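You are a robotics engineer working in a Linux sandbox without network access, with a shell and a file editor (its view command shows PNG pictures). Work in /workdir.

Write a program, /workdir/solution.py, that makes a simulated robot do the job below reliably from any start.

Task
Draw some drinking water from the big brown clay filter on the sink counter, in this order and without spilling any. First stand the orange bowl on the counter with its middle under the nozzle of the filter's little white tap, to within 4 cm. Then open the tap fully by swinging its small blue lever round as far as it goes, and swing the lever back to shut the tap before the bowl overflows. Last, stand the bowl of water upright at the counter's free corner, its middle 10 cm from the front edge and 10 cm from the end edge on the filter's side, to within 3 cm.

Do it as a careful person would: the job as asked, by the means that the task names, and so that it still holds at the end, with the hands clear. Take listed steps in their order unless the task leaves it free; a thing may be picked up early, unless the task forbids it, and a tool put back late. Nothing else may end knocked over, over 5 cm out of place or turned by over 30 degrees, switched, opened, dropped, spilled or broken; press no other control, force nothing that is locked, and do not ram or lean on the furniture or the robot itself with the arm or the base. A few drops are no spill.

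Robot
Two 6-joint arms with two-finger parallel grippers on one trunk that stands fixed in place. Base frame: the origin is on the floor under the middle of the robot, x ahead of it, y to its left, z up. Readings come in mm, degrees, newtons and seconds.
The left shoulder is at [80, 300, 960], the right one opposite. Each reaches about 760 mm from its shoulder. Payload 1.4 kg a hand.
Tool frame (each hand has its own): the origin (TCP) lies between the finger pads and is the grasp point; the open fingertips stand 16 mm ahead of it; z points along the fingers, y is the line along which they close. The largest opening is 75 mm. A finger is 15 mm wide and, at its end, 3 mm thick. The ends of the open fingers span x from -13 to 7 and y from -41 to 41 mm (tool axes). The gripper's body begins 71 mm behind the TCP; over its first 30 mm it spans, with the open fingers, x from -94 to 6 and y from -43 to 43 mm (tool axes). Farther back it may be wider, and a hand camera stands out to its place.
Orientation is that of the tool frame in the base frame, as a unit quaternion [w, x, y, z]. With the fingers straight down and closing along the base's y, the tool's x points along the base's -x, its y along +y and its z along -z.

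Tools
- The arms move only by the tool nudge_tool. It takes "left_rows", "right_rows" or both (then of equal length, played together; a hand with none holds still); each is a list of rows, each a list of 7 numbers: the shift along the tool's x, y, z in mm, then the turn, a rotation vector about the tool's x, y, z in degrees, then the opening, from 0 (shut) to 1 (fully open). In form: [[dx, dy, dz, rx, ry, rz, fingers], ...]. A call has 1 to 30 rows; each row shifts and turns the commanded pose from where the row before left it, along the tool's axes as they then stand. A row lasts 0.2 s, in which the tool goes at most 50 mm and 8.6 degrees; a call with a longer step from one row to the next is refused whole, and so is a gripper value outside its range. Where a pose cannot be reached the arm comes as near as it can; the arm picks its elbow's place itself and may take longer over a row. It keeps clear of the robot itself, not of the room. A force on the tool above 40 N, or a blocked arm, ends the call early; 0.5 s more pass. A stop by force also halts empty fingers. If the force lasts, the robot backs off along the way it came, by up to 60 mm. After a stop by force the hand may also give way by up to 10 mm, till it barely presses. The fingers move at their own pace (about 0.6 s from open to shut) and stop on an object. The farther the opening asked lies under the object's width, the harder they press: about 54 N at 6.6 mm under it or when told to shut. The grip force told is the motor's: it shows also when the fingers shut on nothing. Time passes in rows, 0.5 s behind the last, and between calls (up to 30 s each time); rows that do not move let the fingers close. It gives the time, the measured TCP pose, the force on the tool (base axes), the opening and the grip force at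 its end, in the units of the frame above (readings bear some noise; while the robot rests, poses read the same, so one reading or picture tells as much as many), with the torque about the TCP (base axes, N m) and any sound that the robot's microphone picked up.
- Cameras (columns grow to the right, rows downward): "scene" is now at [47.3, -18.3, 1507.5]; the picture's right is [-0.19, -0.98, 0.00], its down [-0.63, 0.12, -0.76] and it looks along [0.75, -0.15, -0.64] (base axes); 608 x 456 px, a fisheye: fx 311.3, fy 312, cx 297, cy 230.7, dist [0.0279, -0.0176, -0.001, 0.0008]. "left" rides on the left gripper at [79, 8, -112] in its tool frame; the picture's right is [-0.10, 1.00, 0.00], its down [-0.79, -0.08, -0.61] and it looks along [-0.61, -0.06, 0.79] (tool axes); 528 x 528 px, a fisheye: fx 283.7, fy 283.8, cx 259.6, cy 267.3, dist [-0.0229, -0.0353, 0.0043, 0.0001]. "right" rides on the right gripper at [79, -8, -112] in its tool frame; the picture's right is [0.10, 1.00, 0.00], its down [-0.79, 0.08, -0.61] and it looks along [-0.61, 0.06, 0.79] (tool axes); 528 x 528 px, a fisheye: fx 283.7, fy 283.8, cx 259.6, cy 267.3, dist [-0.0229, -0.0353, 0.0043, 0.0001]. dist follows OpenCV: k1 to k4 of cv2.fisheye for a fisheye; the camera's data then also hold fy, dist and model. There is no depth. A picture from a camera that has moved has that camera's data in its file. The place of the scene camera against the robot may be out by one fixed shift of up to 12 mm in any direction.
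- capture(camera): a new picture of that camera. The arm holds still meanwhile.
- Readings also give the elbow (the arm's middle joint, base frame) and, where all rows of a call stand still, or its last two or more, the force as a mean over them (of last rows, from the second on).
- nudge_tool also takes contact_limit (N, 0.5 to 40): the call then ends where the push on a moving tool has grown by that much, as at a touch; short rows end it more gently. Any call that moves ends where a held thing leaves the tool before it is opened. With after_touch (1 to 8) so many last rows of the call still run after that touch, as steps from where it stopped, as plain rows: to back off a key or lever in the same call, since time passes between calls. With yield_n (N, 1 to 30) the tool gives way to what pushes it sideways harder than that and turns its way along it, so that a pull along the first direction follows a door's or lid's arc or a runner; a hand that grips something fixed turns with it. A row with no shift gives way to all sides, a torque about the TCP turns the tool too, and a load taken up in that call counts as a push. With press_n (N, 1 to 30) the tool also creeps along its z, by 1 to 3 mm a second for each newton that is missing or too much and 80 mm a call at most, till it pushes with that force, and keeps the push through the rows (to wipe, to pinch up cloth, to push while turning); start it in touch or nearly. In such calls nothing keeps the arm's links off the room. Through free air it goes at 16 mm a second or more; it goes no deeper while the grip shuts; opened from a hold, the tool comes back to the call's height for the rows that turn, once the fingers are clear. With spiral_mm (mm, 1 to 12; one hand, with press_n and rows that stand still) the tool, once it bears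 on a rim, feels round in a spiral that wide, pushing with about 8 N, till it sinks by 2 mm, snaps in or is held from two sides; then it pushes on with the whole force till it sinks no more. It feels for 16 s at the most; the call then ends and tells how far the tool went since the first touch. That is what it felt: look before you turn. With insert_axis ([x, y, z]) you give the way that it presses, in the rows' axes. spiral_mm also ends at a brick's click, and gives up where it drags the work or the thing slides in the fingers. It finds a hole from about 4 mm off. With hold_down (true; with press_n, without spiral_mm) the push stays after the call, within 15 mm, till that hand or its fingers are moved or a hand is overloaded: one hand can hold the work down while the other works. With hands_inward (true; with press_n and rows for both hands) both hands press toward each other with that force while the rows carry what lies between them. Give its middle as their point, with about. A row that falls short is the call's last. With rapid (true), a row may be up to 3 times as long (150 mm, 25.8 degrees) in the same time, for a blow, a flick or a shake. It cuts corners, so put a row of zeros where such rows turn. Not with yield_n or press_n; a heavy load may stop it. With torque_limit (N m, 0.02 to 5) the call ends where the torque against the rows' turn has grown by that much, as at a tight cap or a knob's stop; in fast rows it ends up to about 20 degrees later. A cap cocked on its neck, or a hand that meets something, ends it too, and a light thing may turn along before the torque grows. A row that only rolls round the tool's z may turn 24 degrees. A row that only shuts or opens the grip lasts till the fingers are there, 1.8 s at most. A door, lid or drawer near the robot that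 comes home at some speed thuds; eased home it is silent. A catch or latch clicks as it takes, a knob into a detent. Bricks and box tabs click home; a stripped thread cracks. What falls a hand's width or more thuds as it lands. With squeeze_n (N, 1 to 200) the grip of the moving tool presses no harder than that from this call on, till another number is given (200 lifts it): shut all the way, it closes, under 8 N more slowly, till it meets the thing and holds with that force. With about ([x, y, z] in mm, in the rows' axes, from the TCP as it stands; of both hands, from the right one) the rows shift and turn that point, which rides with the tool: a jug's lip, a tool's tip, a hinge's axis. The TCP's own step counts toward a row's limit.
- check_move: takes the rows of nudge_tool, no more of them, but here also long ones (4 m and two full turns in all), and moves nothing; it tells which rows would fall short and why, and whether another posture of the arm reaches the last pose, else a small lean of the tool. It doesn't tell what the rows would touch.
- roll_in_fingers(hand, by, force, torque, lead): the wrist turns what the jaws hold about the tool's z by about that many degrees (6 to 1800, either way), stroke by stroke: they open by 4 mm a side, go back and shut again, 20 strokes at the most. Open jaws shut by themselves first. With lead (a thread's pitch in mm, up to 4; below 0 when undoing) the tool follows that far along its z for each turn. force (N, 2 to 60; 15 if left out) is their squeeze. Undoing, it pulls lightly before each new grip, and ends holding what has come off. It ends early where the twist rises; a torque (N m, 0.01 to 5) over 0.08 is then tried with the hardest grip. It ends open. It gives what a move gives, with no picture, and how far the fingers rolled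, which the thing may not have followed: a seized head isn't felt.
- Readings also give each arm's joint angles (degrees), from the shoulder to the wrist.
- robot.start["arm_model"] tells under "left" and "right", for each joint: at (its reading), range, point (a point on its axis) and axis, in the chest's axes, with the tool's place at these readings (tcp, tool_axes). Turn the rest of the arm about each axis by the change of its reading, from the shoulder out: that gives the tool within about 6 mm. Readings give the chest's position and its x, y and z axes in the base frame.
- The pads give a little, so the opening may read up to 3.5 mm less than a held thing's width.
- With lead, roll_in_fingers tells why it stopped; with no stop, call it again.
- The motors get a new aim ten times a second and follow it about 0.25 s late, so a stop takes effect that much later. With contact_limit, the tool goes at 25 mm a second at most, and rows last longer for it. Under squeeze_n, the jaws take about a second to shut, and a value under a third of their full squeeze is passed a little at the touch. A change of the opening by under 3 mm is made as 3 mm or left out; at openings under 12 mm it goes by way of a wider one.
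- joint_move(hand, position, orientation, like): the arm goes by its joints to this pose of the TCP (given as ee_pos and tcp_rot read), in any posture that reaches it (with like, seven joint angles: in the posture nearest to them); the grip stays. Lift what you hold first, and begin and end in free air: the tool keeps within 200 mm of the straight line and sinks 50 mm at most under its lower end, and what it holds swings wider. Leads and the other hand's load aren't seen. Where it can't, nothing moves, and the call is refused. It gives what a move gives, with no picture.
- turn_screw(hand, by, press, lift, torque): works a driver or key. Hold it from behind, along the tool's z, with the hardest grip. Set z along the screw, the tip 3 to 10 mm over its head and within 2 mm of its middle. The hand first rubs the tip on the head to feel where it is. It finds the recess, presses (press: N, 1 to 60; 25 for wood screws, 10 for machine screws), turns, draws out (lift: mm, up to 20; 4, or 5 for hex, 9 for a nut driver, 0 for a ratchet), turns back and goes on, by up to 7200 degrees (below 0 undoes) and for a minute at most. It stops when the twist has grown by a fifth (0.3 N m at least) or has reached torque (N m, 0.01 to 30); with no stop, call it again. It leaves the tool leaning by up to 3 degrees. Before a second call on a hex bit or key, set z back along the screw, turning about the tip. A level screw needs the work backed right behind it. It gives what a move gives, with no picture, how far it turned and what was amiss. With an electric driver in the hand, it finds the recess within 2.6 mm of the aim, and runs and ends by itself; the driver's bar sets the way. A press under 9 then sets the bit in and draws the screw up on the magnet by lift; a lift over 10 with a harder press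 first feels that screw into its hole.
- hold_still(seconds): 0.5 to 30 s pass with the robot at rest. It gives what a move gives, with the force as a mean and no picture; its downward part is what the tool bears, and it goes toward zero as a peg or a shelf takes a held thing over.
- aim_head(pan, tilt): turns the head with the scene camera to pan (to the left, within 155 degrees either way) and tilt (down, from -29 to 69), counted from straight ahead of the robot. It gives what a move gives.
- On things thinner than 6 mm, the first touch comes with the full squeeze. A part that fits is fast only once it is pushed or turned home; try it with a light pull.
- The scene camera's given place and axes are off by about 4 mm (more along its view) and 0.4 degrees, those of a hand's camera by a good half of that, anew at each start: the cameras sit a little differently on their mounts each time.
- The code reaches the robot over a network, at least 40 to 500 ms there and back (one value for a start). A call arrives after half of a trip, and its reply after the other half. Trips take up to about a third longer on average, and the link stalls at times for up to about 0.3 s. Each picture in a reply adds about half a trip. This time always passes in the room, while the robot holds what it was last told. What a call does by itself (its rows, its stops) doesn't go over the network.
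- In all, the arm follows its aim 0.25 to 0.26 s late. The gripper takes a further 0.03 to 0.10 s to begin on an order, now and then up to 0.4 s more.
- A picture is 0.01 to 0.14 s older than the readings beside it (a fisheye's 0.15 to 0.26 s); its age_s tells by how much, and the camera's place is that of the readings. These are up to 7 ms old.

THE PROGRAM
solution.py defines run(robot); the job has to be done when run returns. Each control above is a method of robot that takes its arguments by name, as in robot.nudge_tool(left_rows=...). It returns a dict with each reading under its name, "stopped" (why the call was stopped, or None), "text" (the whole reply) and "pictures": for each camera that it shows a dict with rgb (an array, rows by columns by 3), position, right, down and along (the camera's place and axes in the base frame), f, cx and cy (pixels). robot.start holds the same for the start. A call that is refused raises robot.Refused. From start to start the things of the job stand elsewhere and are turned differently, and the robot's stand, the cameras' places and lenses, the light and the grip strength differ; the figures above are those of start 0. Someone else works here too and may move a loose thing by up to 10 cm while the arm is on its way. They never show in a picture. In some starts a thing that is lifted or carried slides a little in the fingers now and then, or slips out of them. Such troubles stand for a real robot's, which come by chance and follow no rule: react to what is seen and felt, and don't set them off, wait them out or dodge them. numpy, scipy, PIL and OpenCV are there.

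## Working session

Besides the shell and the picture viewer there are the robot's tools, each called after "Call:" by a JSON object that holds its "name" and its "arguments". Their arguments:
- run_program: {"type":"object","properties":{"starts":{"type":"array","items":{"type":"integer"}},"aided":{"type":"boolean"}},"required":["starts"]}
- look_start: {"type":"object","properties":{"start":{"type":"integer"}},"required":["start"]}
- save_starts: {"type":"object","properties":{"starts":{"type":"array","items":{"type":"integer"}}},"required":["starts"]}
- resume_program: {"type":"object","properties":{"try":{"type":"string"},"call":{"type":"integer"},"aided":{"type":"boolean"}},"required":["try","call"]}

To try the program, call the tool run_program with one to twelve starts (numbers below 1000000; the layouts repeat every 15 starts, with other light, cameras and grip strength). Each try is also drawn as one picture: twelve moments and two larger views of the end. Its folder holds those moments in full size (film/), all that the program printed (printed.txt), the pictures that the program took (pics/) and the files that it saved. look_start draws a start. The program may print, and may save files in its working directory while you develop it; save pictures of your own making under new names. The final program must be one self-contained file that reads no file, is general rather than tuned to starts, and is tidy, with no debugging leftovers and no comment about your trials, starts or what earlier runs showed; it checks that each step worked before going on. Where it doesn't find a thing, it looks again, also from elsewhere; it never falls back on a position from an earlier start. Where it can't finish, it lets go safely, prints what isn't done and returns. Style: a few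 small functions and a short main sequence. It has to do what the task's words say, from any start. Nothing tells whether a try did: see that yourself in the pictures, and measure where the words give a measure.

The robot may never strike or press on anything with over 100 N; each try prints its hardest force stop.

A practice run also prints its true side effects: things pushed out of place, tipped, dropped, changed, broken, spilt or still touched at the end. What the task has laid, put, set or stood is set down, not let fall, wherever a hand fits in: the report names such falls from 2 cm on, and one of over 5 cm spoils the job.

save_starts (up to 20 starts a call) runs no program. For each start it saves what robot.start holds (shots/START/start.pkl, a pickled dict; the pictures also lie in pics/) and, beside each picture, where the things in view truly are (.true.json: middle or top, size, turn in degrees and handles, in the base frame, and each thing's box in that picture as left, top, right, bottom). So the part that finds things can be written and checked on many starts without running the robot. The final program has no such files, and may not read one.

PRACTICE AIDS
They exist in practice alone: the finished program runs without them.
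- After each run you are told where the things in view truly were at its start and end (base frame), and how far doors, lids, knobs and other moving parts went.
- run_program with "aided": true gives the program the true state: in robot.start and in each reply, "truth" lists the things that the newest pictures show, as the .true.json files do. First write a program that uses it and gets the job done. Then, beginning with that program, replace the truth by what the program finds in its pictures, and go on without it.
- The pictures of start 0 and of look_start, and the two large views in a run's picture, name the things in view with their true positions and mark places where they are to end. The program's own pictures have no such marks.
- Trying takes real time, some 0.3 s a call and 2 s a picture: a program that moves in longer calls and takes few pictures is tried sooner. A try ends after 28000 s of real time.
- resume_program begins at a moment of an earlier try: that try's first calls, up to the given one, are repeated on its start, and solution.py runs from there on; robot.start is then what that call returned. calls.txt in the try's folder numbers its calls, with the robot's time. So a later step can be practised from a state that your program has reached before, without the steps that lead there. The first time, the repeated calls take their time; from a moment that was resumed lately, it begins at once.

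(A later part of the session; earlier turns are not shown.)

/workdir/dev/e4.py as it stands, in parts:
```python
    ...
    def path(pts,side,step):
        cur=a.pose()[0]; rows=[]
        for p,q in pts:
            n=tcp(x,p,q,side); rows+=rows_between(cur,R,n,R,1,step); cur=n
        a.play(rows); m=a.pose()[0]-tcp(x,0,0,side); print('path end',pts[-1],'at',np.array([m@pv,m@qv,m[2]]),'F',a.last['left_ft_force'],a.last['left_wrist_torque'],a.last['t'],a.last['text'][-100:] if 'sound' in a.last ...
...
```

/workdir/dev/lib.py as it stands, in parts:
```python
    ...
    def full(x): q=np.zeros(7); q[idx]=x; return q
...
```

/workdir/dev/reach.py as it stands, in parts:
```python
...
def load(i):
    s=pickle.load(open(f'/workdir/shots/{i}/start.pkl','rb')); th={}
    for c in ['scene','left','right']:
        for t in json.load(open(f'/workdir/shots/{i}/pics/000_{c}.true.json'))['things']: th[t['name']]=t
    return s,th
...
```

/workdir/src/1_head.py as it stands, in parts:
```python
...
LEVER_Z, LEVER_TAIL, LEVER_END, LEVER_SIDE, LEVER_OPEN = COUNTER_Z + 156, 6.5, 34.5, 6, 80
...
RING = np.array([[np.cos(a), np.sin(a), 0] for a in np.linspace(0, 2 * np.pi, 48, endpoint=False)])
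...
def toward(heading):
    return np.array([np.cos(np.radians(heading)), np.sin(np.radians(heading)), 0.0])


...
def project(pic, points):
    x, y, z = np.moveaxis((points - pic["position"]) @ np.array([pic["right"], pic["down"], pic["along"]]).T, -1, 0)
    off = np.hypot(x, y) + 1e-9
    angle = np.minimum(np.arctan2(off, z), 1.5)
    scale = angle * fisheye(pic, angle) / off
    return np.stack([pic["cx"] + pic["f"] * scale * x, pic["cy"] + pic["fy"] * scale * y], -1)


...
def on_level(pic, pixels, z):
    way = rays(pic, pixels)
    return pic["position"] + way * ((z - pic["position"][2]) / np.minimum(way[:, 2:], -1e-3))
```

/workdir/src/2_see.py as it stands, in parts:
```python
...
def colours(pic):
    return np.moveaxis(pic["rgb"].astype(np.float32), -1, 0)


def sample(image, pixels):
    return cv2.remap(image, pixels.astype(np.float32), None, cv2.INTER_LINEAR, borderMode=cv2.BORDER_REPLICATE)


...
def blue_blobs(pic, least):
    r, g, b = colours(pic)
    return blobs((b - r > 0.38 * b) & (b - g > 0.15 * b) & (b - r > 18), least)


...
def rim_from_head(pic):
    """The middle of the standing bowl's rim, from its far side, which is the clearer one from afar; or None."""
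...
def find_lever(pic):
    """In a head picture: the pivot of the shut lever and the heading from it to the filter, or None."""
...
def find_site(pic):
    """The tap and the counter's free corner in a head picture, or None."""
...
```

Call:
{"name": "run_program", "arguments": {"starts": [202,203,204,206,207,3170,3181,45012,45028,612344,612361,908888]}}

```text
start 202: the program ran to its end; ended at 103 s after 65 calls; force stops 0; side effects: none; picture: runs/015_start202/film.png
truly, at the start (base frame, mm): bowl middle [567.0, 273.0, 898.0], turned -162.0 degrees; sink counter near end top [573.0, 219.0, 870.0], turned -45.0 degrees; clay filter tap middle [615.0, 141.0, 1026.0], turned to 0.0 degrees (shut 0.0, open 80.0)
truly, at the end (base frame, mm): bowl middle [481.0, 168.0, 898.0], turned -167.0 degrees; sink counter near end top [573.0, 219.0, 870.0], turned -45.0 degrees; clay filter tap middle [615.0, 141.0, 1026.0], turned to -0.0 degrees (shut 0.0, open 80.0)
truly, parts that move: clay filter tap turns from 0 (shut) to 80 (open) degrees: 0 at the start, 0 to 80 on the way, -0 at the end

start 203: the program ran to its end; ended at 79 s after 63 calls; force stops 0; side effects: none; picture: runs/015_start203/film.png
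truly, at the start (base frame, mm): bowl middle [459.0, 192.0, 898.0], turned 3.0 degrees; sink counter near end top [502.0, 148.0, 870.0], turned -45.0 degrees; clay filter tap middle [544.0, 71.0, 1026.0], turned to 0.0 degrees (shut 0.0, open 80.0); clay water filter middle [661.0, -46.0, 995.0], turned -135.0 degrees
truly, at the end (base frame, mm): bowl middle [415.0, 107.0, 898.0], turned 4.0 degrees; sink counter near end top [502.0, 148.0, 870.0], turned -45.0 degrees; clay filter tap middle [544.0, 71.0, 1026.0], turned to -0.0 degrees (shut 0.0, open 80.0)
truly, parts that move: clay filter tap turns from 0 (shut) to 80 (open) degrees: 0 at the start, 0 to 80 on the way, -0 at the end

start 204: the program ran to its end; ended at 111 s after 73 calls; force stops 0; side effects: none; picture: runs/015_start204/film.png
truly, at the start (base frame, mm): bowl middle [607.0, 52.0, 898.0], turned -162.0 degrees; sink counter near end top [573.0, -64.0, 870.0], turned -45.0 degrees; clay filter tap middle [615.0, -141.0, 1026.0], turned to 0.0 degrees (shut 0.0, open 80.0); clay water filter middle [732.0, -258.0, 995.0], turned -135.0 degrees
truly, at the end (base frame, mm): bowl middle [481.0, -110.0, 898.0], turned -166.0 degrees; sink counter near end top [573.0, -64.0, 870.0], turned -45.0 degrees; clay filter tap middle [615.0, -141.0, 1026.0], turned to -0.0 degrees (shut 0.0, open 80.0); clay water filter middle [732.0, -258.0, 995.0], turned -135.0 degrees; clay filter top chamber middle [750.0, -276.0, 1220.0], turned -135.0 degrees
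truly, parts that move: clay filter tap turns from 0 (shut) to 80 (open) degrees: 0 at the start, 0 to 80 on the way, -0 at the end; sink window lever turns from 0 (shut) to 60 (open) degrees: -0 at the start, -0 to -0 on the way, -0 at the end

start 206: the program ran to its end; ended at 101 s after 70 calls; force stops 0; side effects: none; picture: runs/015_start206/film.png
truly, at the start (base frame, mm): bowl middle [564.0, 171.0, 898.0], turned 14.0 degrees; sink counter near end top [600.0, 110.0, 870.0], turned 0.0 degrees; clay filter tap middle [685.0, 85.0, 1026.0], turned to 0.0 degrees (shut 0.0, open 80.0); used coffee cup middle [752.0, 388.0, 760.0], turned 70.0 degrees
truly, at the end (base frame, mm): bowl middle [564.0, -1.0, 898.0], turned 11.0 degrees; sink counter near end top [600.0, 110.0, 870.0], turned 0.0 degrees; clay filter tap middle [685.0, 85.0, 1026.0], turned to -0.0 degrees (shut 0.0, open 80.0)
truly, parts that move: clay filter tap turns from 0 (shut) to 80 (open) degrees: 0 at the start, 0 to 80 on the way, -0 at the end; sink window lever turns from 0 (shut) to 60 (open) degrees: -0 at the start, -0 to -0 on the way, -0 at the end

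start 207: the program ran to its end; ended at 104 s after 71 calls; force stops 0; side effects: none; picture: runs/015_start207/film.png
truly, at the start (base frame, mm): bowl middle [614.0, -2.0, 898.0], turned 125.0 degrees; sink counter near end top [573.0, -64.0, 870.0], turned -45.0 degrees; clay filter tap middle [615.0, -141.0, 1026.0], turned to 0.0 degrees (shut 0.0, open 80.0); clay water filter middle [732.0, -258.0, 995.0], turned -135.0 degrees
truly, at the end (base frame, mm): bowl middle [472.0, -104.0, 898.0], turned 122.0 degrees; sink counter near end top [573.0, -64.0, 870.0], turned -45.0 degrees; clay filter tap middle [615.0, -141.0, 1026.0], turned to -0.0 degrees (shut 0.0, open 80.0); clay filter top chamber middle [750.0, -276.0, 1220.0], turned -135.0 degrees
truly, parts that move: clay filter tap turns from 0 (shut) to 80 (open) degrees: 0 at the start, 0 to 80 on the way, -0 at the end; sink window lever turns from 0 (shut) to 60 (open) degrees: -0 at the start, -0 to -0 on the way, -0 at the end

start 3170: the program ran to its end; ended at 90 s after 70 calls; force stops 0; side effects: none; picture: runs/015_start3170/film.png
truly, at the start (base frame, mm): bowl middle [506.0, 168.0, 898.0], turned -129.0 degrees; sink counter near end top [502.0, 78.0, 870.0], turned -45.0 degrees; clay filter tap middle [544.0, 0.0, 1026.0], turned to 0.0 degrees (shut 0.0, open 80.0); clay water filter middle [661.0, -116.0, 995.0], turned -135.0 degrees; clay filter top chamber middle [679.0, -134.0, 1220.0], turned -135.0 degrees
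truly, at the end (base frame, mm): bowl middle [407.0, 26.0, 898.0], turned -144.0 degrees; sink counter near end top [502.0, 78.0, 870.0], turned -45.0 degrees; clay filter tap middle [544.0, 0.0, 1026.0], turned to -0.0 degrees (shut 0.0, open 80.0); clay water filter middle [661.0, -116.0, 995.0], turned -135.0 degrees; clay filter top chamber middle [679.0, -134.0, 1220.0], turned -135.0 degrees
truly, parts that move: clay filter tap turns from 0 (shut) to 80 (open) degrees: 0 at the start, 0 to 80 on the way, -0 at the end; sink window lever turns from 0 (shut) to 60 (open) degrees: -0 at the start, -0 to -0 on the way, -0 at the end

start 3181: the program ran to its end; ended at 81 s after 64 calls; force stops 0; side effects: none; picture: runs/015_start3181/film.png
truly, at the start (base frame, mm): bowl middle [504.0, 299.0, 898.0], turned -87.0 degrees; sink counter near end top [502.0, 219.0, 870.0], turned -45.0 degrees; clay filter tap middle [544.0, 141.0, 1026.0], turned to 0.0 degrees (shut 0.0, open 80.0); clay water filter middle [661.0, 25.0, 995.0], turned -135.0 degrees
truly, at the end (base frame, mm): bowl middle [412.0, 167.0, 898.0], turned -87.0 degrees; sink counter near end top [502.0, 219.0, 870.0], turned -45.0 degrees; clay filter tap middle [544.0, 141.0, 1026.0], turned to -0.0 degrees (shut 0.0, open 80.0)
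truly, parts that move: clay filter tap turns from 0 (shut) to 80 (open) degrees: 0 at the start, 0 to 80 on the way, -0 at the end

start 45012: the program ran to its end; ended at 105 s after 68 calls; force stops 0; side effects: none; picture: runs/015_start45012/film.png
truly, at the start (base frame, mm): bowl middle [614.0, -2.0, 898.0], turned 125.0 degrees; sink counter near end top [573.0, -64.0, 870.0], turned -45.0 degrees; clay filter tap middle [615.0, -141.0, 1026.0], turned to 0.0 degrees (shut 0.0, open 80.0); clay water filter middle [732.0, -258.0, 995.0], turned -135.0 degrees
truly, at the end (base frame, mm): bowl middle [476.0, -104.0, 898.0], turned 119.0 degrees; sink counter near end top [573.0, -64.0, 870.0], turned -45.0 degrees; clay filter tap middle [615.0, -141.0, 1026.0], turned to -0.0 degrees (shut 0.0, open 80.0); clay filter top chamber middle [750.0, -276.0, 1220.0], turned -135.0 degrees
truly, parts that move: clay filter tap turns from 0 (shut) to 80 (open) degrees: 0 at the start, 0 to 80 on the way, -0 at the end; sink window lever turns from 0 (shut) to 60 (open) degrees: -0 at the start, -0 to -0 on the way, -0 at the end

start 45028: the program ran to its end; ended at 96 s after 66 calls; force stops 0; side effects: none; picture: runs/015_start45028/film.png
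truly, at the start (base frame, mm): bowl middle [475.0, 117.0, 898.0], turned 57.0 degrees; sink counter near end top [502.0, 78.0, 870.0], turned -45.0 degrees; clay filter tap middle [544.0, 0.0, 1026.0], turned to 0.0 degrees (shut 0.0, open 80.0); clay water filter middle [661.0, -116.0, 995.0], turned -135.0 degrees; used coffee cup middle [824.0, 236.0, 760.0], turned 25.0 degrees
truly, at the end (base frame, mm): bowl middle [414.0, 32.0, 898.0], turned 55.0 degrees; sink counter near end top [502.0, 78.0, 870.0], turned -45.0 degrees; clay filter tap middle [544.0, 0.0, 1026.0], turned to -0.0 degrees (shut 0.0, open 80.0); clay water filter middle [661.0, -116.0, 995.0], turned -135.0 degrees; clay filter top chamber middle [679.0, -134.0, 1220.0], turned -135.0 degrees
truly, parts that move: clay filter tap turns from 0 (shut) to 80 (open) degrees: 0 at the start, 0 to 80 on the way, -0 at the end; sink window lever turns from 0 (shut) to 60 (open) degrees: -0 at the start, -0 to -0 on the way, -0 at the end

start 612344: the program ran to its end; ended at 99 s after 72 calls; force stops 0; side effects: none; picture: runs/015_start612344/film.png
truly, at the start (base frame, mm): bowl middle [646.0, 267.0, 898.0], turned -78.0 degrees; sink counter near end top [608.0, 184.0, 870.0], turned -45.0 degrees; clay filter tap middle [651.0, 106.0, 1026.0], turned to 0.0 degrees (shut 0.0, open 80.0)
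truly, at the end (base frame, mm): bowl middle [522.0, 139.0, 898.0], turned -79.0 degrees; sink counter near end top [608.0, 184.0, 870.0], turned -45.0 degrees; clay filter tap middle [651.0, 106.0, 1026.0], turned to -0.0 degrees (shut 0.0, open 80.0)
truly, parts that move: clay filter tap turns from 0 (shut) to 80 (open) degrees: 0 at the start, 0 to 80 on the way, -0 at the end

start 612361: the program ran to its end; ended at 89 s after 68 calls; force stops 0; side effects: none; picture: runs/015_start612361/film.png
truly, at the start (base frame, mm): bowl middle [504.0, 299.0, 898.0], turned -87.0 degrees; sink counter near end top [502.0, 219.0, 870.0], turned -45.0 degrees; clay filter tap middle [544.0, 141.0, 1026.0], turned to 0.0 degrees (shut 0.0, open 80.0); clay water filter middle [661.0, 25.0, 995.0], turned -135.0 degrees
truly, at the end (base frame, mm): bowl middle [408.0, 169.0, 898.0], turned -85.0 degrees; sink counter near end top [502.0, 219.0, 870.0], turned -45.0 degrees; clay filter tap middle [544.0, 141.0, 1026.0], turned to -0.0 degrees (shut 0.0, open 80.0)
truly, parts that move: clay filter tap turns from 0 (shut) to 80 (open) degrees: 0 at the start, 0 to 80 on the way, -0 at the end

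start 908888: the program ran to its end; ended at 23 s after 15 calls; force stops 0; side effects: none; picture: runs/015_start908888/film.png
truly, at the start (base frame, mm): bowl middle [459.0, 192.0, 898.0], turned 3.0 degrees; sink counter near end top [502.0, 148.0, 870.0], turned -45.0 degrees; clay filter tap middle [544.0, 71.0, 1026.0], turned to 0.0 degrees (shut 0.0, open 80.0); clay water filter middle [661.0, -46.0, 995.0], turned -135.0 degrees
truly, at the end (base frame, mm): bowl middle [459.0, 192.0, 898.0], turned 3.0 degrees; sink counter near end top [502.0, 148.0, 870.0], turned -45.0 degrees; clay filter tap middle [544.0, 71.0, 1026.0], turned to 0.0 degrees (shut 0.0, open 80.0)
truly, parts that move: clay filter tap turns from 0 (shut) to 80 (open) degrees: 0 at the start, 0 to 0 on the way, 0 at the end
Not done: stand the bowl under the tap, open and shut the tap, stand the bowl at the corner (the tap and the counter's corner are not to be seen).
```

```bash
cd /workdir && cat runs/015_start908888/log.txt | cut -c1-200; ls runs/015_start908888/pics; cat dev/snaps.py; python3 dev/snaps.py 3 608 runs/015_start908888/snap0[1-6].pkl
```

```text
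   1.5  stroke l [303.9 297.4 986. ] err [-1.   0.2 -0.4] rot 0.4 F [-2.  -1.8 -2.7] open 75.0 elbow 100  
   4.9  stroke l [ 330  345 1060] err [ 0.2 -0.7  0.9] rot 0.7 F [2.  0.7 0. ] open 75.0 elbow 121  
   6.7  stroke r [ 393.8 -297.9  986. ] err [-0.8  1.3 -2.3] rot 0.6 F [-6.9 -1.  -4.1] open 75.0 elbow 74  
  10.0  stroke r [ 330 -345 1060] err [-0.8 -1.5  2.1] rot 0.8 F [2.6 1.5 3.1] open 75.0 elbow 121  
  10.0 SITE None true None
  10.0 SITE None true None
  10.0 SITE None true None
  10.0 SITE None true None
  10.0 SITE None true None
  10.0 END None
000_left.json
000_left.png
000_right.json
000_right.png
000_scene.json
000_scene.png
007_scene.json
007_scene.png
009_scene.json
009_scene.png
011_scene.json
011_scene.png
013_scene.json
013_scene.png
015_scene.json
015_scene.png
016_scene.json
016_scene.png
import sys,pickle,numpy as np
from PIL import Image, ImageDraw
exec(open('/workdir/src/1_head.py').read())
# usage: snaps.py cols size file... ; head pictures are cropped round the bowl when it is known
cols,size=int(sys.argv[1]),int(sys.argv[2]); ims=[]
for f in sys.argv[3:]:
    s=pickle.load(open(f,'rb')); r=s['reply']; p=r['pictures'][s['cam']]; im=Image.fromarray(p['rgb'])
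    b=[t for t in r.get('truth',[]) or [] if t['name']=='bowl']
    if s['cam']=='scene' and b:
        x,y=project(p,np.array([b[0]['centre']])+[0,0,28.])[0].astype(int); im=im.crop((x-60,y-60,x+60,y+60))
    im=im.resize((size,size*im.height//im.width),Image.BICUBIC); ImageDraw.Draw(im).text((3,3),f[5:],fill=(255,255,0)); ims.append(im)
W=Image.new('RGB',(size*min(cols,len(ims)),size*((len(ims)+cols-1)//cols)))
for j,i in enumerate(ims): W.paste(i,(size*(j%cols),size*(j//cols)))
W.save('/tmp/m.png')
```

View /tmp/m.png

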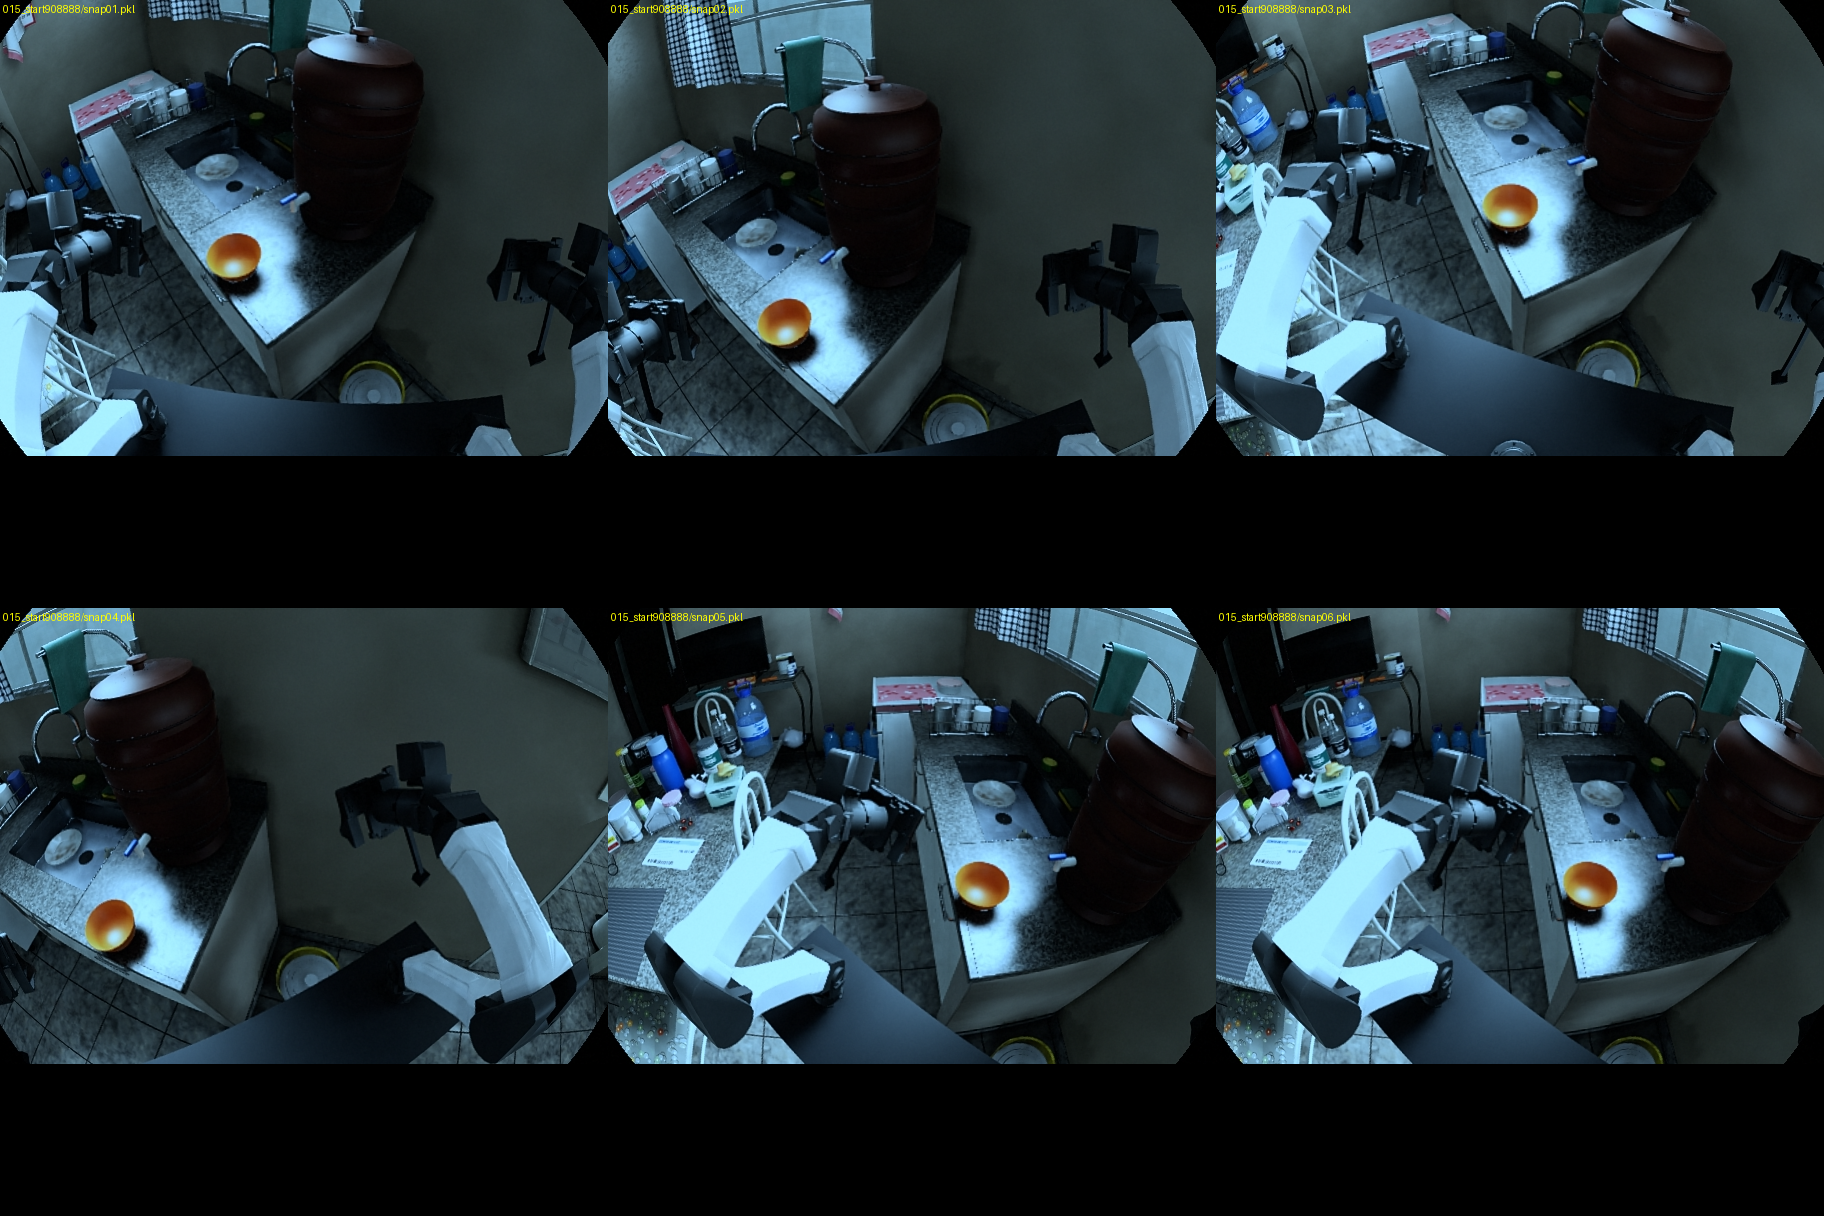

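```bash
cd /workdir && ls dev shots | head -80; cat > /tmp/dbg.py <<'E'
import pickle,sys,numpy as np
exec(open('src/1_head.py').read()); exec(open('src/2_see.py').read())
np.set_printoptions(precision=2,suppress=True,linewidth=170)
for k in range(1,6):
    pic=pickle.load(open('runs/015_start908888/snap%02d.pkl'%k,'rb'))['reply']['pictures']['scene']
    r,g,b=colours(pic)
    print(k,'lever',find_lever(pic),'rim',rim_from_head(pic))
    clay = ((r > 1.25 * g + 2) & (r > 1.1 * b) & (r < 150)).astype(np.float32)
    px=project(pic,np.array([[544,71,1026.]]))[0].astype(int)
    print(px, pic['rgb'][px[1]-1:px[1]+2,px[0]-1:px[0]+2].reshape(-1,3).mean(0))
    for pixels in blue_blobs(pic,15):
        if np.linalg.norm(pixels.mean(0)-px)<40:
            blue = (b - r)[pixels[:, 1], pixels[:, 0]]
            points = on_level(pic, pixels[blue > 0.45 * blue.max()], LEVER_Z + 1)
            middle = points.mean(0)
            axes = np.linalg.svd(points - middle, full_matrices=False)[2]
            print('  blob',len(pixels),middle,np.ptp((points - middle) @ axes[:2].T, axis=0),[sample(clay, project(pic, (middle + 120 * way + 40 * RING)[None])).mean() for way in (axes[0],-axes[0])])
    print('  filter',sample(pic['rgb'].astype(np.float32),project(pic,(np.array([544,71,1026.])+120*toward(-45)+40*RING)[None]))[0].mean(0), 'mean',pic['rgb'].reshape(-1,3).mean(0))
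E
python3 /tmp/dbg.py
```

```text
dev:
arm.py
e1.py
e2.py
e3.py
e4.py
e5.py
h_sweep.py
hooks.py
lib.py
mont.py
play.py
play2.py
plot.py
reach.py
score.py
snaps.py
t_hand.py
t_rim.py
t_rim2.py
t_rim3.py
t_scene.py
tapfit.py
vis.py

shots:
0
1
10
1001
11
12
13
14
15
16
17
2
24
26
3
4
41
5
5003
56
6
7
77777
8
9
1 lever None rim [467.18 194.2  926.  ]
[287 202] [ 16.78  51.22 117.44]
  filter [7.35 3.59 3.9 ] mean [43.7  60.18 67.69]
2 lever None rim [465.85 193.04 926.  ]
[218 260] [  9.67  38.33 103.  ]
  filter [7.44 3.73 4.07] mean [42.92 58.44 64.94]
3 lever None rim [467.59 195.16 926.  ]
[359 164] [28.33 53.   99.56]
  filter [11.48  5.64  5.5 ] mean [53.62 74.55 84.75]
4 lever None rim [463.76 191.3  926.  ]
[130 242] [ 21.11  58.89 132.67]
  filter [9.06 4.01 4.02] mean [42.72 58.31 64.66]
5 lever None rim [467.91 196.25 926.  ]
[447 252] [27.56 49.67 91.33]
  filter [8.05 3.73 4.03] mean [52.42 74.16 85.65]
```

Call:
{"name": "save_starts", "arguments": {"starts": [908888,700001,700002,700003,700004,700005,700006,700007,700008,700009,700010,700011,700012,700013,700014,700015,700016,700017,700018,700019]}}

```text
shots/908888: start.pkl, pics/000_scene.true.json, pics/000_right.true.json, pics/000_left.true.json
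shots/700001: start.pkl, pics/000_scene.true.json, pics/000_right.true.json, pics/000_left.true.json
shots/700002: start.pkl, pics/000_scene.true.json, pics/000_right.true.json, pics/000_left.true.json
shots/700003: start.pkl, pics/000_scene.true.json, pics/000_right.true.json, pics/000_left.true.json
shots/700004: start.pkl, pics/000_scene.true.json, pics/000_right.true.json, pics/000_left.true.json
shots/700005: start.pkl, pics/000_scene.true.json, pics/000_right.true.json, pics/000_left.true.json
shots/700006: start.pkl, pics/000_scene.true.json, pics/000_right.true.json, pics/000_left.true.json
shots/700007: start.pkl, pics/000_scene.true.json, pics/000_right.true.json, pics/000_left.true.json
shots/700008: start.pkl, pics/000_scene.true.json, pics/000_right.true.json, pics/000_left.true.json
shots/700009: start.pkl, pics/000_scene.true.json, pics/000_right.true.json, pics/000_left.true.json
shots/700010: start.pkl, pics/000_scene.true.json, pics/000_right.true.json, pics/000_left.true.json
shots/700011: start.pkl, pics/000_scene.true.json, pics/000_right.true.json, pics/000_left.true.json
shots/700012: start.pkl, pics/000_scene.true.json, pics/000_right.true.json, pics/000_left.true.json
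shots/700013: start.pkl, pics/000_scene.true.json, pics/000_right.true.json, pics/000_left.true.json
shots/700014: start.pkl, pics/000_scene.true.json, pics/000_right.true.json, pics/000_left.true.json
shots/700015: start.pkl, pics/000_scene.true.json, pics/000_right.true.json, pics/000_left.true.json
shots/700016: start.pkl, pics/000_scene.true.json, pics/000_right.true.json, pics/000_left.true.json
shots/700017: start.pkl, pics/000_scene.true.json, pics/000_right.true.json, pics/000_left.true.json
shots/700018: start.pkl, pics/000_scene.true.json, pics/000_right.true.json, pics/000_left.true.json
shots/700019: start.pkl, pics/000_scene.true.json, pics/000_right.true.json, pics/000_left.true.json
```

```bash
cd /workdir && cat dev/t_scene.py; cat dev/t_rim3.py; cat dev/reach.py | head -30; ls shots/0 shots/0/pics; nproc
```

```text
import sys,glob,time; sys.path.insert(0,'/workdir/dev')
from reach import load
import numpy as np, os
np.set_printoptions(precision=1,suppress=True,linewidth=170)
exec(open('/workdir/src/1_head.py').read()+open('/workdir/src/2_see.py').read())
for i in sorted(map(int,os.listdir('/workdir/shots'))):
    s,T=load(i); p=s['pictures']['scene']; piv=np.array(T['clay filter tap']['pivot']); yaw=T['sink counter near end']['yaw']
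    c=piv-toward(yaw)*229-toward(yaw+90)*175; t=time.time()
    S=find_site(p); t1=time.time()-t; B=find_rim(p,True); Q=np.array([toward(yaw),toward(yaw+90)])
    if S is None: print(i,'NO SITE',find_lever(p)); continue
    print(i,'tap',Q@(S[0].tap-piv),'corner',Q@(S[0].corner-c),'yaw',round(S[0].yaw-yaw,1),'lever',round(S[3]-yaw,1),'score %.2f %.3f'%S[1:3],'bowl',B and (Q@(B[0]-T['bowl']['centre']),B[1].round(1),B[2].round(2)),round(t1,2))
import sys,glob,time,pickle,re
import numpy as np
from multiprocessing import Pool
np.set_printoptions(precision=2,suppress=True,linewidth=170)
src=open('/workdir/src/1_head.py').read()+open('/workdir/src/2_see.py').read()
def items(kind):
    out=[]
    for d in sorted(glob.glob('runs/009*')+glob.glob('runs/01*')):
        import os
        for n in ('printed.txt','log.txt'):
          if os.path.exists(d+'/'+n):
            for l in open(d+'/'+n):
              if 'RIM '+kind in l: out.append(d+'/snap%02d.pkl'%int(l.split()[-1]))
    return out
def one(a):
    edit,kind=a
    s=src
    if edit:
        o,n=edit.split('=>'); assert o in s; s=s.replace(o,n)
    G={}; exec(s,G); M=[]; f0=G['fit_outlines']
    def f1(*a):
        o=f0(*a); M.append(o); return o
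    G['fit_outlines']=f1; R=[]; none=[]
    for f in items(kind):
        s=pickle.load(open(f,'rb')); r=s['reply']; p=r['pictures'][s['cam']]; M.clear()
        o=G['rim_from_'+kind](p); b=[t for t in r.get('truth',[]) if t['name']=='bowl']
        if o is None: none.append((f[5:],[round(float(m),2) for _,m in M])); continue
        if b: x,m=M[-1]; x=np.r_[o,x[3:]]; R.append((f,m,x[:3]-b[0]['centre']-[0,0,28],x[3:],b[0]['tilt']))
    m=np.array([r[1] for r in R]); dev=[]; who=[]
    for d in set(r[0].split('/')[1] for r in R):
        rr=[r for r in R if r[0].split('/')[1]==d and r[4]==0]
        if not rr: continue
        e=np.array([r[2] for r in rr]); dev+=list(np.linalg.norm((e-np.median(e,0))[:,:2],axis=1)); who+=[r[0][5:] for r in rr]
    return f"{kind} {edit} n {len(m)} match pct(0,2,10,50) {np.percentile(m,[0,2,10,50])} scatter(50,90,100) {np.percentile(dev,[50,90,100])} worst {[R[i][0][5:] for i in np.argsort(m)[:3]]} far {[who[i] for i in np.argsort(dev)[::-1][:3]]} none {none[:6]}"
if __name__=='__main__':
    for o in Pool(2).map(one,[(e,k) for k in sys.argv[1].split(',') for e in sys.argv[2:]]): print(o)
import sys; sys.path.insert(0,'/workdir/dev')
from lib import *
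def load(i):
    s=pickle.load(open(f'/workdir/shots/{i}/start.pkl','rb')); th={}
    for c in ['scene','left','right']:
        for t in json.load(open(f'/workdir/shots/{i}/pics/000_{c}.true.json'))['things']: th[t['name']]=t
    return s,th
def dirv(a): return np.array([np.cos(np.radians(a)),np.sin(np.radians(a)),0])
if __name__=='__main__':
  for i in [0,1,2,4,6,8,9,11,14]:
    s,T=load(i); piv=np.array(T['clay filter tap']['pivot']); yaw=T['sink counter near end']['yaw']
    for hand in ['left','right']:
        m=s['arm_model'][hand]; out=[]
        for pt in [45,60,75]:
            for h in [20,40]:
                R=tool(yaw+h,pt); P=piv-dirv(yaw+h)*18-dirv(yaw+h+90)*28
                q,e=ik(m,P,R); out.append(f'p{pt}h{h}: '+(f'el{q[3]:.0f} w{q[4]:.0f},{q[5]-90:.0f},{q[6]:.0f}' if e<1 else f'X{e:.0f}'))
        print(i,hand,' | '.join(out))
shots/0:
pics
start.pkl

shots/0/pics:
000_left.json
000_left.png
000_left.true.json
000_right.json
000_right.png
000_right.true.json
000_scene.json
000_scene.png
000_scene.true.json
2
```

Call:
{"name": "save_starts", "arguments": {"starts": [700020,700021,700022,700023,700024,700025,700026,700027,700028,700029,700030,700031,700032,700033,700034,700035,700036,700037,700038,700039]}}

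```text
shots/700020: start.pkl, pics/000_scene.true.json, pics/000_right.true.json, pics/000_left.true.json
shots/700021: start.pkl, pics/000_scene.true.json, pics/000_right.true.json, pics/000_left.true.json
shots/700022: start.pkl, pics/000_scene.true.json, pics/000_right.true.json, pics/000_left.true.json
shots/700023: start.pkl, pics/000_scene.true.json, pics/000_right.true.json, pics/000_left.true.json
shots/700024: start.pkl, pics/000_scene.true.json, pics/000_right.true.json, pics/000_left.true.json
shots/700025: start.pkl, pics/000_scene.true.json, pics/000_right.true.json, pics/000_left.true.json
shots/700026: start.pkl, pics/000_scene.true.json, pics/000_right.true.json, pics/000_left.true.json
shots/700027: start.pkl, pics/000_scene.true.json, pics/000_right.true.json, pics/000_left.true.json
shots/700028: start.pkl, pics/000_scene.true.json, pics/000_right.true.json, pics/000_left.true.json
shots/700029: start.pkl, pics/000_scene.true.json, pics/000_right.true.json, pics/000_left.true.json
shots/700030: start.pkl, pics/000_scene.true.json, pics/000_right.true.json, pics/000_left.true.json
shots/700031: start.pkl, pics/000_scene.true.json, pics/000_right.true.json, pics/000_left.true.json
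shots/700032: start.pkl, pics/000_scene.true.json, pics/000_right.true.json, pics/000_left.true.json
shots/700033: start.pkl, pics/000_scene.true.json, pics/000_right.true.json, pics/000_left.true.json
shots/700034: start.pkl, pics/000_scene.true.json, pics/000_right.true.json, pics/000_left.true.json
shots/700035: start.pkl, pics/000_scene.true.json, pics/000_right.true.json, pics/000_left.true.json
shots/700036: start.pkl, pics/000_scene.true.json, pics/000_right.true.json, pics/000_left.true.json
shots/700037: start.pkl, pics/000_scene.true.json, pics/000_right.true.json, pics/000_left.true.json
shots/700038: start.pkl, pics/000_scene.true.json, pics/000_right.true.json, pics/000_left.true.json
shots/700039: start.pkl, pics/000_scene.true.json, pics/000_right.true.json, pics/000_left.true.json
```

Call:
{"name": "save_starts", "arguments": {"starts": [700040,700041,700042,700043,700044,700045,700046,700047,700048,700049,700050,700051,700052,700053,700054,700055,700056,700057,700058,700059]}}

```text
shots/700040: start.pkl, pics/000_scene.true.json, pics/000_right.true.json, pics/000_left.true.json
shots/700041: start.pkl, pics/000_scene.true.json, pics/000_right.true.json, pics/000_left.true.json
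shots/700042: start.pkl, pics/000_scene.true.json, pics/000_right.true.json, pics/000_left.true.json
shots/700043: start.pkl, pics/000_scene.true.json, pics/000_right.true.json, pics/000_left.true.json
shots/700044: start.pkl, pics/000_scene.true.json, pics/000_right.true.json, pics/000_left.true.json
shots/700045: start.pkl, pics/000_scene.true.json, pics/000_right.true.json, pics/000_left.true.json
shots/700046: start.pkl, pics/000_scene.true.json, pics/000_right.true.json, pics/000_left.true.json
shots/700047: start.pkl, pics/000_scene.true.json, pics/000_right.true.json, pics/000_left.true.json
shots/700048: start.pkl, pics/000_scene.true.json, pics/000_right.true.json, pics/000_left.true.json
shots/700049: start.pkl, pics/000_scene.true.json, pics/000_right.true.json, pics/000_left.true.json
shots/700050: start.pkl, pics/000_scene.true.json, pics/000_right.true.json, pics/000_left.true.json
shots/700051: start.pkl, pics/000_scene.true.json, pics/000_right.true.json, pics/000_left.true.json
shots/700052: start.pkl, pics/000_scene.true.json, pics/000_right.true.json, pics/000_left.true.json
shots/700053: start.pkl, pics/000_scene.true.json, pics/000_right.true.json, pics/000_left.true.json
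shots/700054: start.pkl, pics/000_scene.true.json, pics/000_right.true.json, pics/000_left.true.json
shots/700055: start.pkl, pics/000_scene.true.json, pics/000_right.true.json, pics/000_left.true.json
shots/700056: start.pkl, pics/000_scene.true.json, pics/000_right.true.json, pics/000_left.true.json
shots/700057: start.pkl, pics/000_scene.true.json, pics/000_right.true.json, pics/000_left.true.json
shots/700058: start.pkl, pics/000_scene.true.json, pics/000_right.true.json, pics/000_left.true.json
shots/700059: start.pkl, pics/000_scene.true.json, pics/000_right.true.json, pics/000_left.true.json
```

Call:
{"name": "save_starts", "arguments": {"starts": [700060,700061,700062,700063,700064,700065,700066,700067,700068,700069,700070,700071,700072,700073,700074,700075,700076,700077,700078,700079]}}

```text
shots/700060: start.pkl, pics/000_scene.true.json, pics/000_right.true.json, pics/000_left.true.json
shots/700061: start.pkl, pics/000_scene.true.json, pics/000_right.true.json, pics/000_left.true.json
shots/700062: start.pkl, pics/000_scene.true.json, pics/000_right.true.json, pics/000_left.true.json
shots/700063: start.pkl, pics/000_scene.true.json, pics/000_right.true.json, pics/000_left.true.json
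shots/700064: start.pkl, pics/000_scene.true.json, pics/000_right.true.json, pics/000_left.true.json
shots/700065: start.pkl, pics/000_scene.true.json, pics/000_right.true.json, pics/000_left.true.json
shots/700066: start.pkl, pics/000_scene.true.json, pics/000_right.true.json, pics/000_left.true.json
shots/700067: start.pkl, pics/000_scene.true.json, pics/000_right.true.json, pics/000_left.true.json
shots/700068: start.pkl, pics/000_scene.true.json, pics/000_right.true.json, pics/000_left.true.json
shots/700069: start.pkl, pics/000_scene.true.json, pics/000_right.true.json, pics/000_left.true.json
shots/700070: start.pkl, pics/000_scene.true.json, pics/000_right.true.json, pics/000_left.true.json
shots/700071: start.pkl, pics/000_scene.true.json, pics/000_right.true.json, pics/000_left.true.json
shots/700072: start.pkl, pics/000_scene.true.json, pics/000_right.true.json, pics/000_left.true.json
shots/700073: start.pkl, pics/000_scene.true.json, pics/000_right.true.json, pics/000_left.true.json
shots/700074: start.pkl, pics/000_scene.true.json, pics/000_right.true.json, pics/000_left.true.json
shots/700075: start.pkl, pics/000_scene.true.json, pics/000_right.true.json, pics/000_left.true.json
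shots/700076: start.pkl, pics/000_scene.true.json, pics/000_right.true.json, pics/000_left.true.json
shots/700077: start.pkl, pics/000_scene.true.json, pics/000_right.true.json, pics/000_left.true.json
shots/700078: start.pkl, pics/000_scene.true.json, pics/000_right.true.json, pics/000_left.true.json
shots/700079: start.pkl, pics/000_scene.true.json, pics/000_right.true.json, pics/000_left.true.json
```

Call:
{"name": "save_starts", "arguments": {"starts": [700080,700081,700082,700083,700084,700085,700086,700087,700088,700089,700090,700091,700092,700093,700094,700095,700096,700097,700098,700099]}}

```text
shots/700080: start.pkl, pics/000_scene.true.json, pics/000_right.true.json, pics/000_left.true.json
shots/700081: start.pkl, pics/000_scene.true.json, pics/000_right.true.json, pics/000_left.true.json
shots/700082: start.pkl, pics/000_scene.true.json, pics/000_right.true.json, pics/000_left.true.json
shots/700083: start.pkl, pics/000_scene.true.json, pics/000_right.true.json, pics/000_left.true.json
shots/700084: start.pkl, pics/000_scene.true.json, pics/000_right.true.json, pics/000_left.true.json
shots/700085: start.pkl, pics/000_scene.true.json, pics/000_right.true.json, pics/000_left.true.json
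shots/700086: start.pkl, pics/000_scene.true.json, pics/000_right.true.json, pics/000_left.true.json
shots/700087: start.pkl, pics/000_scene.true.json, pics/000_right.true.json, pics/000_left.true.json
shots/700088: start.pkl, pics/000_scene.true.json, pics/000_right.true.json, pics/000_left.true.json
shots/700089: start.pkl, pics/000_scene.true.json, pics/000_right.true.json, pics/000_left.true.json
shots/700090: start.pkl, pics/000_scene.true.json, pics/000_right.true.json, pics/000_left.true.json
shots/700091: start.pkl, pics/000_scene.true.json, pics/000_right.true.json, pics/000_left.true.json
shots/700092: start.pkl, pics/000_scene.true.json, pics/000_right.true.json, pics/000_left.true.json
shots/700093: start.pkl, pics/000_scene.true.json, pics/000_right.true.json, pics/000_left.true.json
shots/700094: start.pkl, pics/000_scene.true.json, pics/000_right.true.json, pics/000_left.true.json
shots/700095: start.pkl, pics/000_scene.true.json, pics/000_right.true.json, pics/000_left.true.json
shots/700096: start.pkl, pics/000_scene.true.json, pics/000_right.true.json, pics/000_left.true.json
shots/700097: start.pkl, pics/000_scene.true.json, pics/000_right.true.json, pics/000_left.true.json
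shots/700098: start.pkl, pics/000_scene.true.json, pics/000_right.true.json, pics/000_left.true.json
shots/700099: start.pkl, pics/000_scene.true.json, pics/000_right.true.json, pics/000_left.true.json
```

Call:
{"name": "save_starts", "arguments": {"starts": [700100,700101,700102,700103,700104,700105,700106,700107,700108,700109,700110,700111,700112,700113,700114,700115,700116,700117,700118,700119]}}

```text
shots/700100: start.pkl, pics/000_scene.true.json, pics/000_right.true.json, pics/000_left.true.json
shots/700101: start.pkl, pics/000_scene.true.json, pics/000_right.true.json, pics/000_left.true.json
shots/700102: start.pkl, pics/000_scene.true.json, pics/000_right.true.json, pics/000_left.true.json
shots/700103: start.pkl, pics/000_scene.true.json, pics/000_right.true.json, pics/000_left.true.json
shots/700104: start.pkl, pics/000_scene.true.json, pics/000_right.true.json, pics/000_left.true.json
shots/700105: start.pkl, pics/000_scene.true.json, pics/000_right.true.json, pics/000_left.true.json
shots/700106: start.pkl, pics/000_scene.true.json, pics/000_right.true.json, pics/000_left.true.json
shots/700107: start.pkl, pics/000_scene.true.json, pics/000_right.true.json, pics/000_left.true.json
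shots/700108: start.pkl, pics/000_scene.true.json, pics/000_right.true.json, pics/000_left.true.json
shots/700109: start.pkl, pics/000_scene.true.json, pics/000_right.true.json, pics/000_left.true.json
shots/700110: start.pkl, pics/000_scene.true.json, pics/000_right.true.json, pics/000_left.true.json
shots/700111: start.pkl, pics/000_scene.true.json, pics/000_right.true.json, pics/000_left.true.json
shots/700112: start.pkl, pics/000_scene.true.json, pics/000_right.true.json, pics/000_left.true.json
shots/700113: start.pkl, pics/000_scene.true.json, pics/000_right.true.json, pics/000_left.true.json
shots/700114: start.pkl, pics/000_scene.true.json, pics/000_right.true.json, pics/000_left.true.json
shots/700115: start.pkl, pics/000_scene.true.json, pics/000_right.true.json, pics/000_left.true.json
shots/700116: start.pkl, pics/000_scene.true.json, pics/000_right.true.json, pics/000_left.true.json
shots/700117: start.pkl, pics/000_scene.true.json, pics/000_right.true.json, pics/000_left.true.json
shots/700118: start.pkl, pics/000_scene.true.json, pics/000_right.true.json, pics/000_left.true.json
shots/700119: start.pkl, pics/000_scene.true.json, pics/000_right.true.json, pics/000_left.true.json
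```

```bash
cd /workdir && cat > dev/t_site.py <<'E'
import sys,os,pickle,json,numpy as np
sys.path.insert(0,'/workdir/dev')
from reach import load
from multiprocessing import Pool
np.set_printoptions(precision=1,suppress=True,linewidth=170)
exec(open('/workdir/src/1_head.py').read()+open('/workdir/src/2_see.py').read())
def one(i):
    s,_=load(i); _,T=load(i%15); p=s['pictures']['scene']; piv=np.array(T['clay filter tap']['pivot']); yaw=T['sink counter near end']['yaw']
    c=piv-toward(yaw)*229-toward(yaw+90)*175; Q=np.array([toward(yaw),toward(yaw+90)])
    S=find_site(p); B=rim_from_head(p); n=np.full(2,np.nan)
    return i,p['rgb'].reshape(-1,3).mean(0),(Q@(S.tap-piv) if S else n),(Q@(S.corner-c) if S else n),(S.yaw-yaw if S else np.nan),(Q@(B-T['bowl']['centre']) if B is not None else n),find_lever(p) is not None
if __name__=='__main__':
    R=Pool(2).map(one,sorted(map(int,os.listdir('/workdir/shots'))))
    for i,m,t,c,y,b,l in R:
        if not(np.abs(t-b).max()<8 and np.abs(c-b).max()<10 and abs(y)<2.5): print(i,'L%d'%(i%15),'mean',m,'tap',t,'corner',c,'yaw %.1f'%y,'bowl',b,'lever',l)
    A=lambda k:np.array([r[k] for r in R])
    print(len(R),'site missed',np.isnan(A(4)).sum(),'bowl missed',np.isnan(A(5)[:,0]).sum())
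    for n,v in (('tap-bowl',A(2)-A(5)),('corner-bowl',A(3)-A(5)),('bowl',A(5)),('yaw',A(4))): print(n,'mean',np.nanmean(v,0).round(1),'sd',np.nanstd(v,0).round(1),'max',np.nanmax(np.abs(v),0).round(1))
    m=A(1); print('r/g',np.percentile(m[:,0]/m[:,1],[0,5,50,95,100]).round(2).tolist(),'b/g',np.percentile(m[:,2]/m[:,1],[0,5,50,95,100]).round(2).tolist(),'g',np.percentile(m[:,1],[0,5,50,95,100]))
E
time python3 dev/t_site.py
```

```text
7 L7 mean [90.3 88.5 89.8] tap [11.4 26. ] corner [ 7.9 11.4] yaw 1.1 bowl [ 4.9 24.3] lever True
17 L2 mean [68.  65.2 59.9] tap [5.6 7.8] corner [-1.3  4.4] yaw 0.0 bowl [-3.9  6.1] lever True
700102 L7 mean [89.1 81.7 73.4] tap [-10.7  -7.1] corner [-9.2 12.9] yaw -2.7 bowl [-10.3  -5.3] lever True
908888 L8 mean [55.6 75.8 84.7] tap [nan nan] corner [nan nan] yaw nan bowl [3.6 6.7] lever False
145 site missed 1 bowl missed 0
tap-bowl mean [2.8 0.8] sd [2.2 2.3] max [9.5 6. ]
corner-bowl mean [ 2.3 -0.7] sd [2.1 4.5] max [ 7.1 18.2]
bowl mean [2.5 6.4] sd [6.1 6.7] max [20.7 24.3]
yaw mean -0.1 sd 0.6 max 2.7
r/g [0.73, 0.98, 1.05, 1.1, 1.12] b/g [0.89, 0.9, 0.96, 1.02, 1.12] g [ 59.   69.8  85.  107.2 115.4]
real	0m11.529s
user	0m20.262s
sys	0m1.328s
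```

Call:
{"name": "save_starts", "arguments": {"starts": [908887,908889,908890,908873,908903,900001,912345,950017,999999,987654,876543,812345,555555,444441,333332,222223,111114,65536,31415,27182]}}

```text
shots/908887: start.pkl, pics/000_scene.true.json, pics/000_right.true.json, pics/000_left.true.json
shots/908889: start.pkl, pics/000_scene.true.json, pics/000_right.true.json, pics/000_left.true.json
shots/908890: start.pkl, pics/000_scene.true.json, pics/000_right.true.json, pics/000_left.true.json
shots/908873: start.pkl, pics/000_scene.true.json, pics/000_right.true.json, pics/000_left.true.json
shots/908903: start.pkl, pics/000_scene.true.json, pics/000_right.true.json, pics/000_left.true.json
shots/900001: start.pkl, pics/000_scene.true.json, pics/000_right.true.json, pics/000_left.true.json
shots/912345: start.pkl, pics/000_scene.true.json, pics/000_right.true.json, pics/000_left.true.json
shots/950017: start.pkl, pics/000_scene.true.json, pics/000_right.true.json, pics/000_left.true.json
shots/999999: start.pkl, pics/000_scene.true.json, pics/000_right.true.json, pics/000_left.true.json
shots/987654: start.pkl, pics/000_scene.true.json, pics/000_right.true.json, pics/000_left.true.json
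shots/876543: start.pkl, pics/000_scene.true.json, pics/000_right.true.json, pics/000_left.true.json
shots/812345: start.pkl, pics/000_scene.true.json, pics/000_right.true.json, pics/000_left.true.json
shots/555555: start.pkl, pics/000_scene.true.json, pics/000_right.true.json, pics/000_left.true.json
shots/444441: start.pkl, pics/000_scene.true.json, pics/000_right.true.json, pics/000_left.true.json
shots/333332: start.pkl, pics/000_scene.true.json, pics/000_right.true.json, pics/000_left.true.json
shots/222223: start.pkl, pics/000_scene.true.json, pics/000_right.true.json, pics/000_left.true.json
shots/111114: start.pkl, pics/000_scene.true.json, pics/000_right.true.json, pics/000_left.true.json
shots/65536: start.pkl, pics/000_scene.true.json, pics/000_right.true.json, pics/000_left.true.json
shots/31415: start.pkl, pics/000_scene.true.json, pics/000_right.true.json, pics/000_left.true.json
shots/27182: start.pkl, pics/000_scene.true.json, pics/000_right.true.json, pics/000_left.true.json
```

```bash
cd /workdir && cat > /tmp/c.py <<'E'
import os,pickle,numpy as np
R=[]
for i in sorted(map(int,os.listdir('shots'))):
    s=pickle.load(open(f'shots/{i}/start.pkl','rb')); row=[i]
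    for c in ('scene','left','right'):
        m=s['pictures'][c]['rgb'].reshape(-1,3).mean(0); row+=[m[0]/m[1],m[2]/m[1],m[1]]
    R.append(row)
R=np.array(R); np.set_printoptions(precision=2,suppress=True,linewidth=170)
o=np.argsort(R[:,1]); print(R[o[:8]]); print(R[o[-4:]])
print(np.percentile(R,[0,2,10,50,90,98,100],axis=0))
E
python3 /tmp/c.py
```

```text
[[908888.        0.73      1.12     75.79      1.07      0.92     71.63      1.14      0.86     50.74]
 [700079.        0.9       1.03     96.19      1.05      0.95     87.6       1.09      0.9      65.83]
 [700010.        0.92      1.06     97.37      1.        0.99     66.97      1.09      0.94     64.7 ]
 [700073.        0.94      1.02     83.05      0.99      0.95     72.79      1.1       0.88     58.66]
 [     2.        0.97      1.08     70.68      0.98      1.04     72.9       1.05      0.99     52.76]
 [700047.        0.97      0.99     76.3       1.01      0.98     77.64      1.07      0.92     70.99]
 [700031.        0.97      1.01     85.85      0.99      0.98     73.7       1.05      0.95     79.37]
 [700051.        0.98      1.02     85.09      1.05      0.97     79.97      1.12      0.93     45.05]]
[[700028.        1.11      0.94     79.41      1.11      0.92     70.15      1.17      0.88     56.12]
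 [700013.        1.12      0.92     88.21      1.05      0.93     81.2       1.11      0.87     58.11]
 [700055.        1.12      0.89     72.32      1.05      0.94     77.5       1.07      0.88     56.18]
 [700116.        1.12      0.9      98.        1.07      0.93     66.89      1.17      0.88     58.57]]
[[     0.        0.73      0.89     58.95      0.93      0.9      55.68      0.97      0.76     42.06]
 [     3.28      0.95      0.89     68.27      0.95      0.91     61.48      1.01      0.85     45.76]
 [    16.4       1.        0.92     72.66      0.98      0.93     66.04      1.04      0.87     51.41]
 [700050.        1.05      0.96     85.09      1.03      0.96     74.77      1.09      0.91     62.57]
 [700115.6       1.09      1.01    101.68      1.07      1.       85.64      1.14      0.96     74.89]
 [911381.24      1.11      1.04    111.86      1.11      1.04     88.85      1.17      0.99     81.18]
 [999999.        1.12      1.12    115.37      1.14      1.05     96.7       1.31      1.01     91.8 ]]
```

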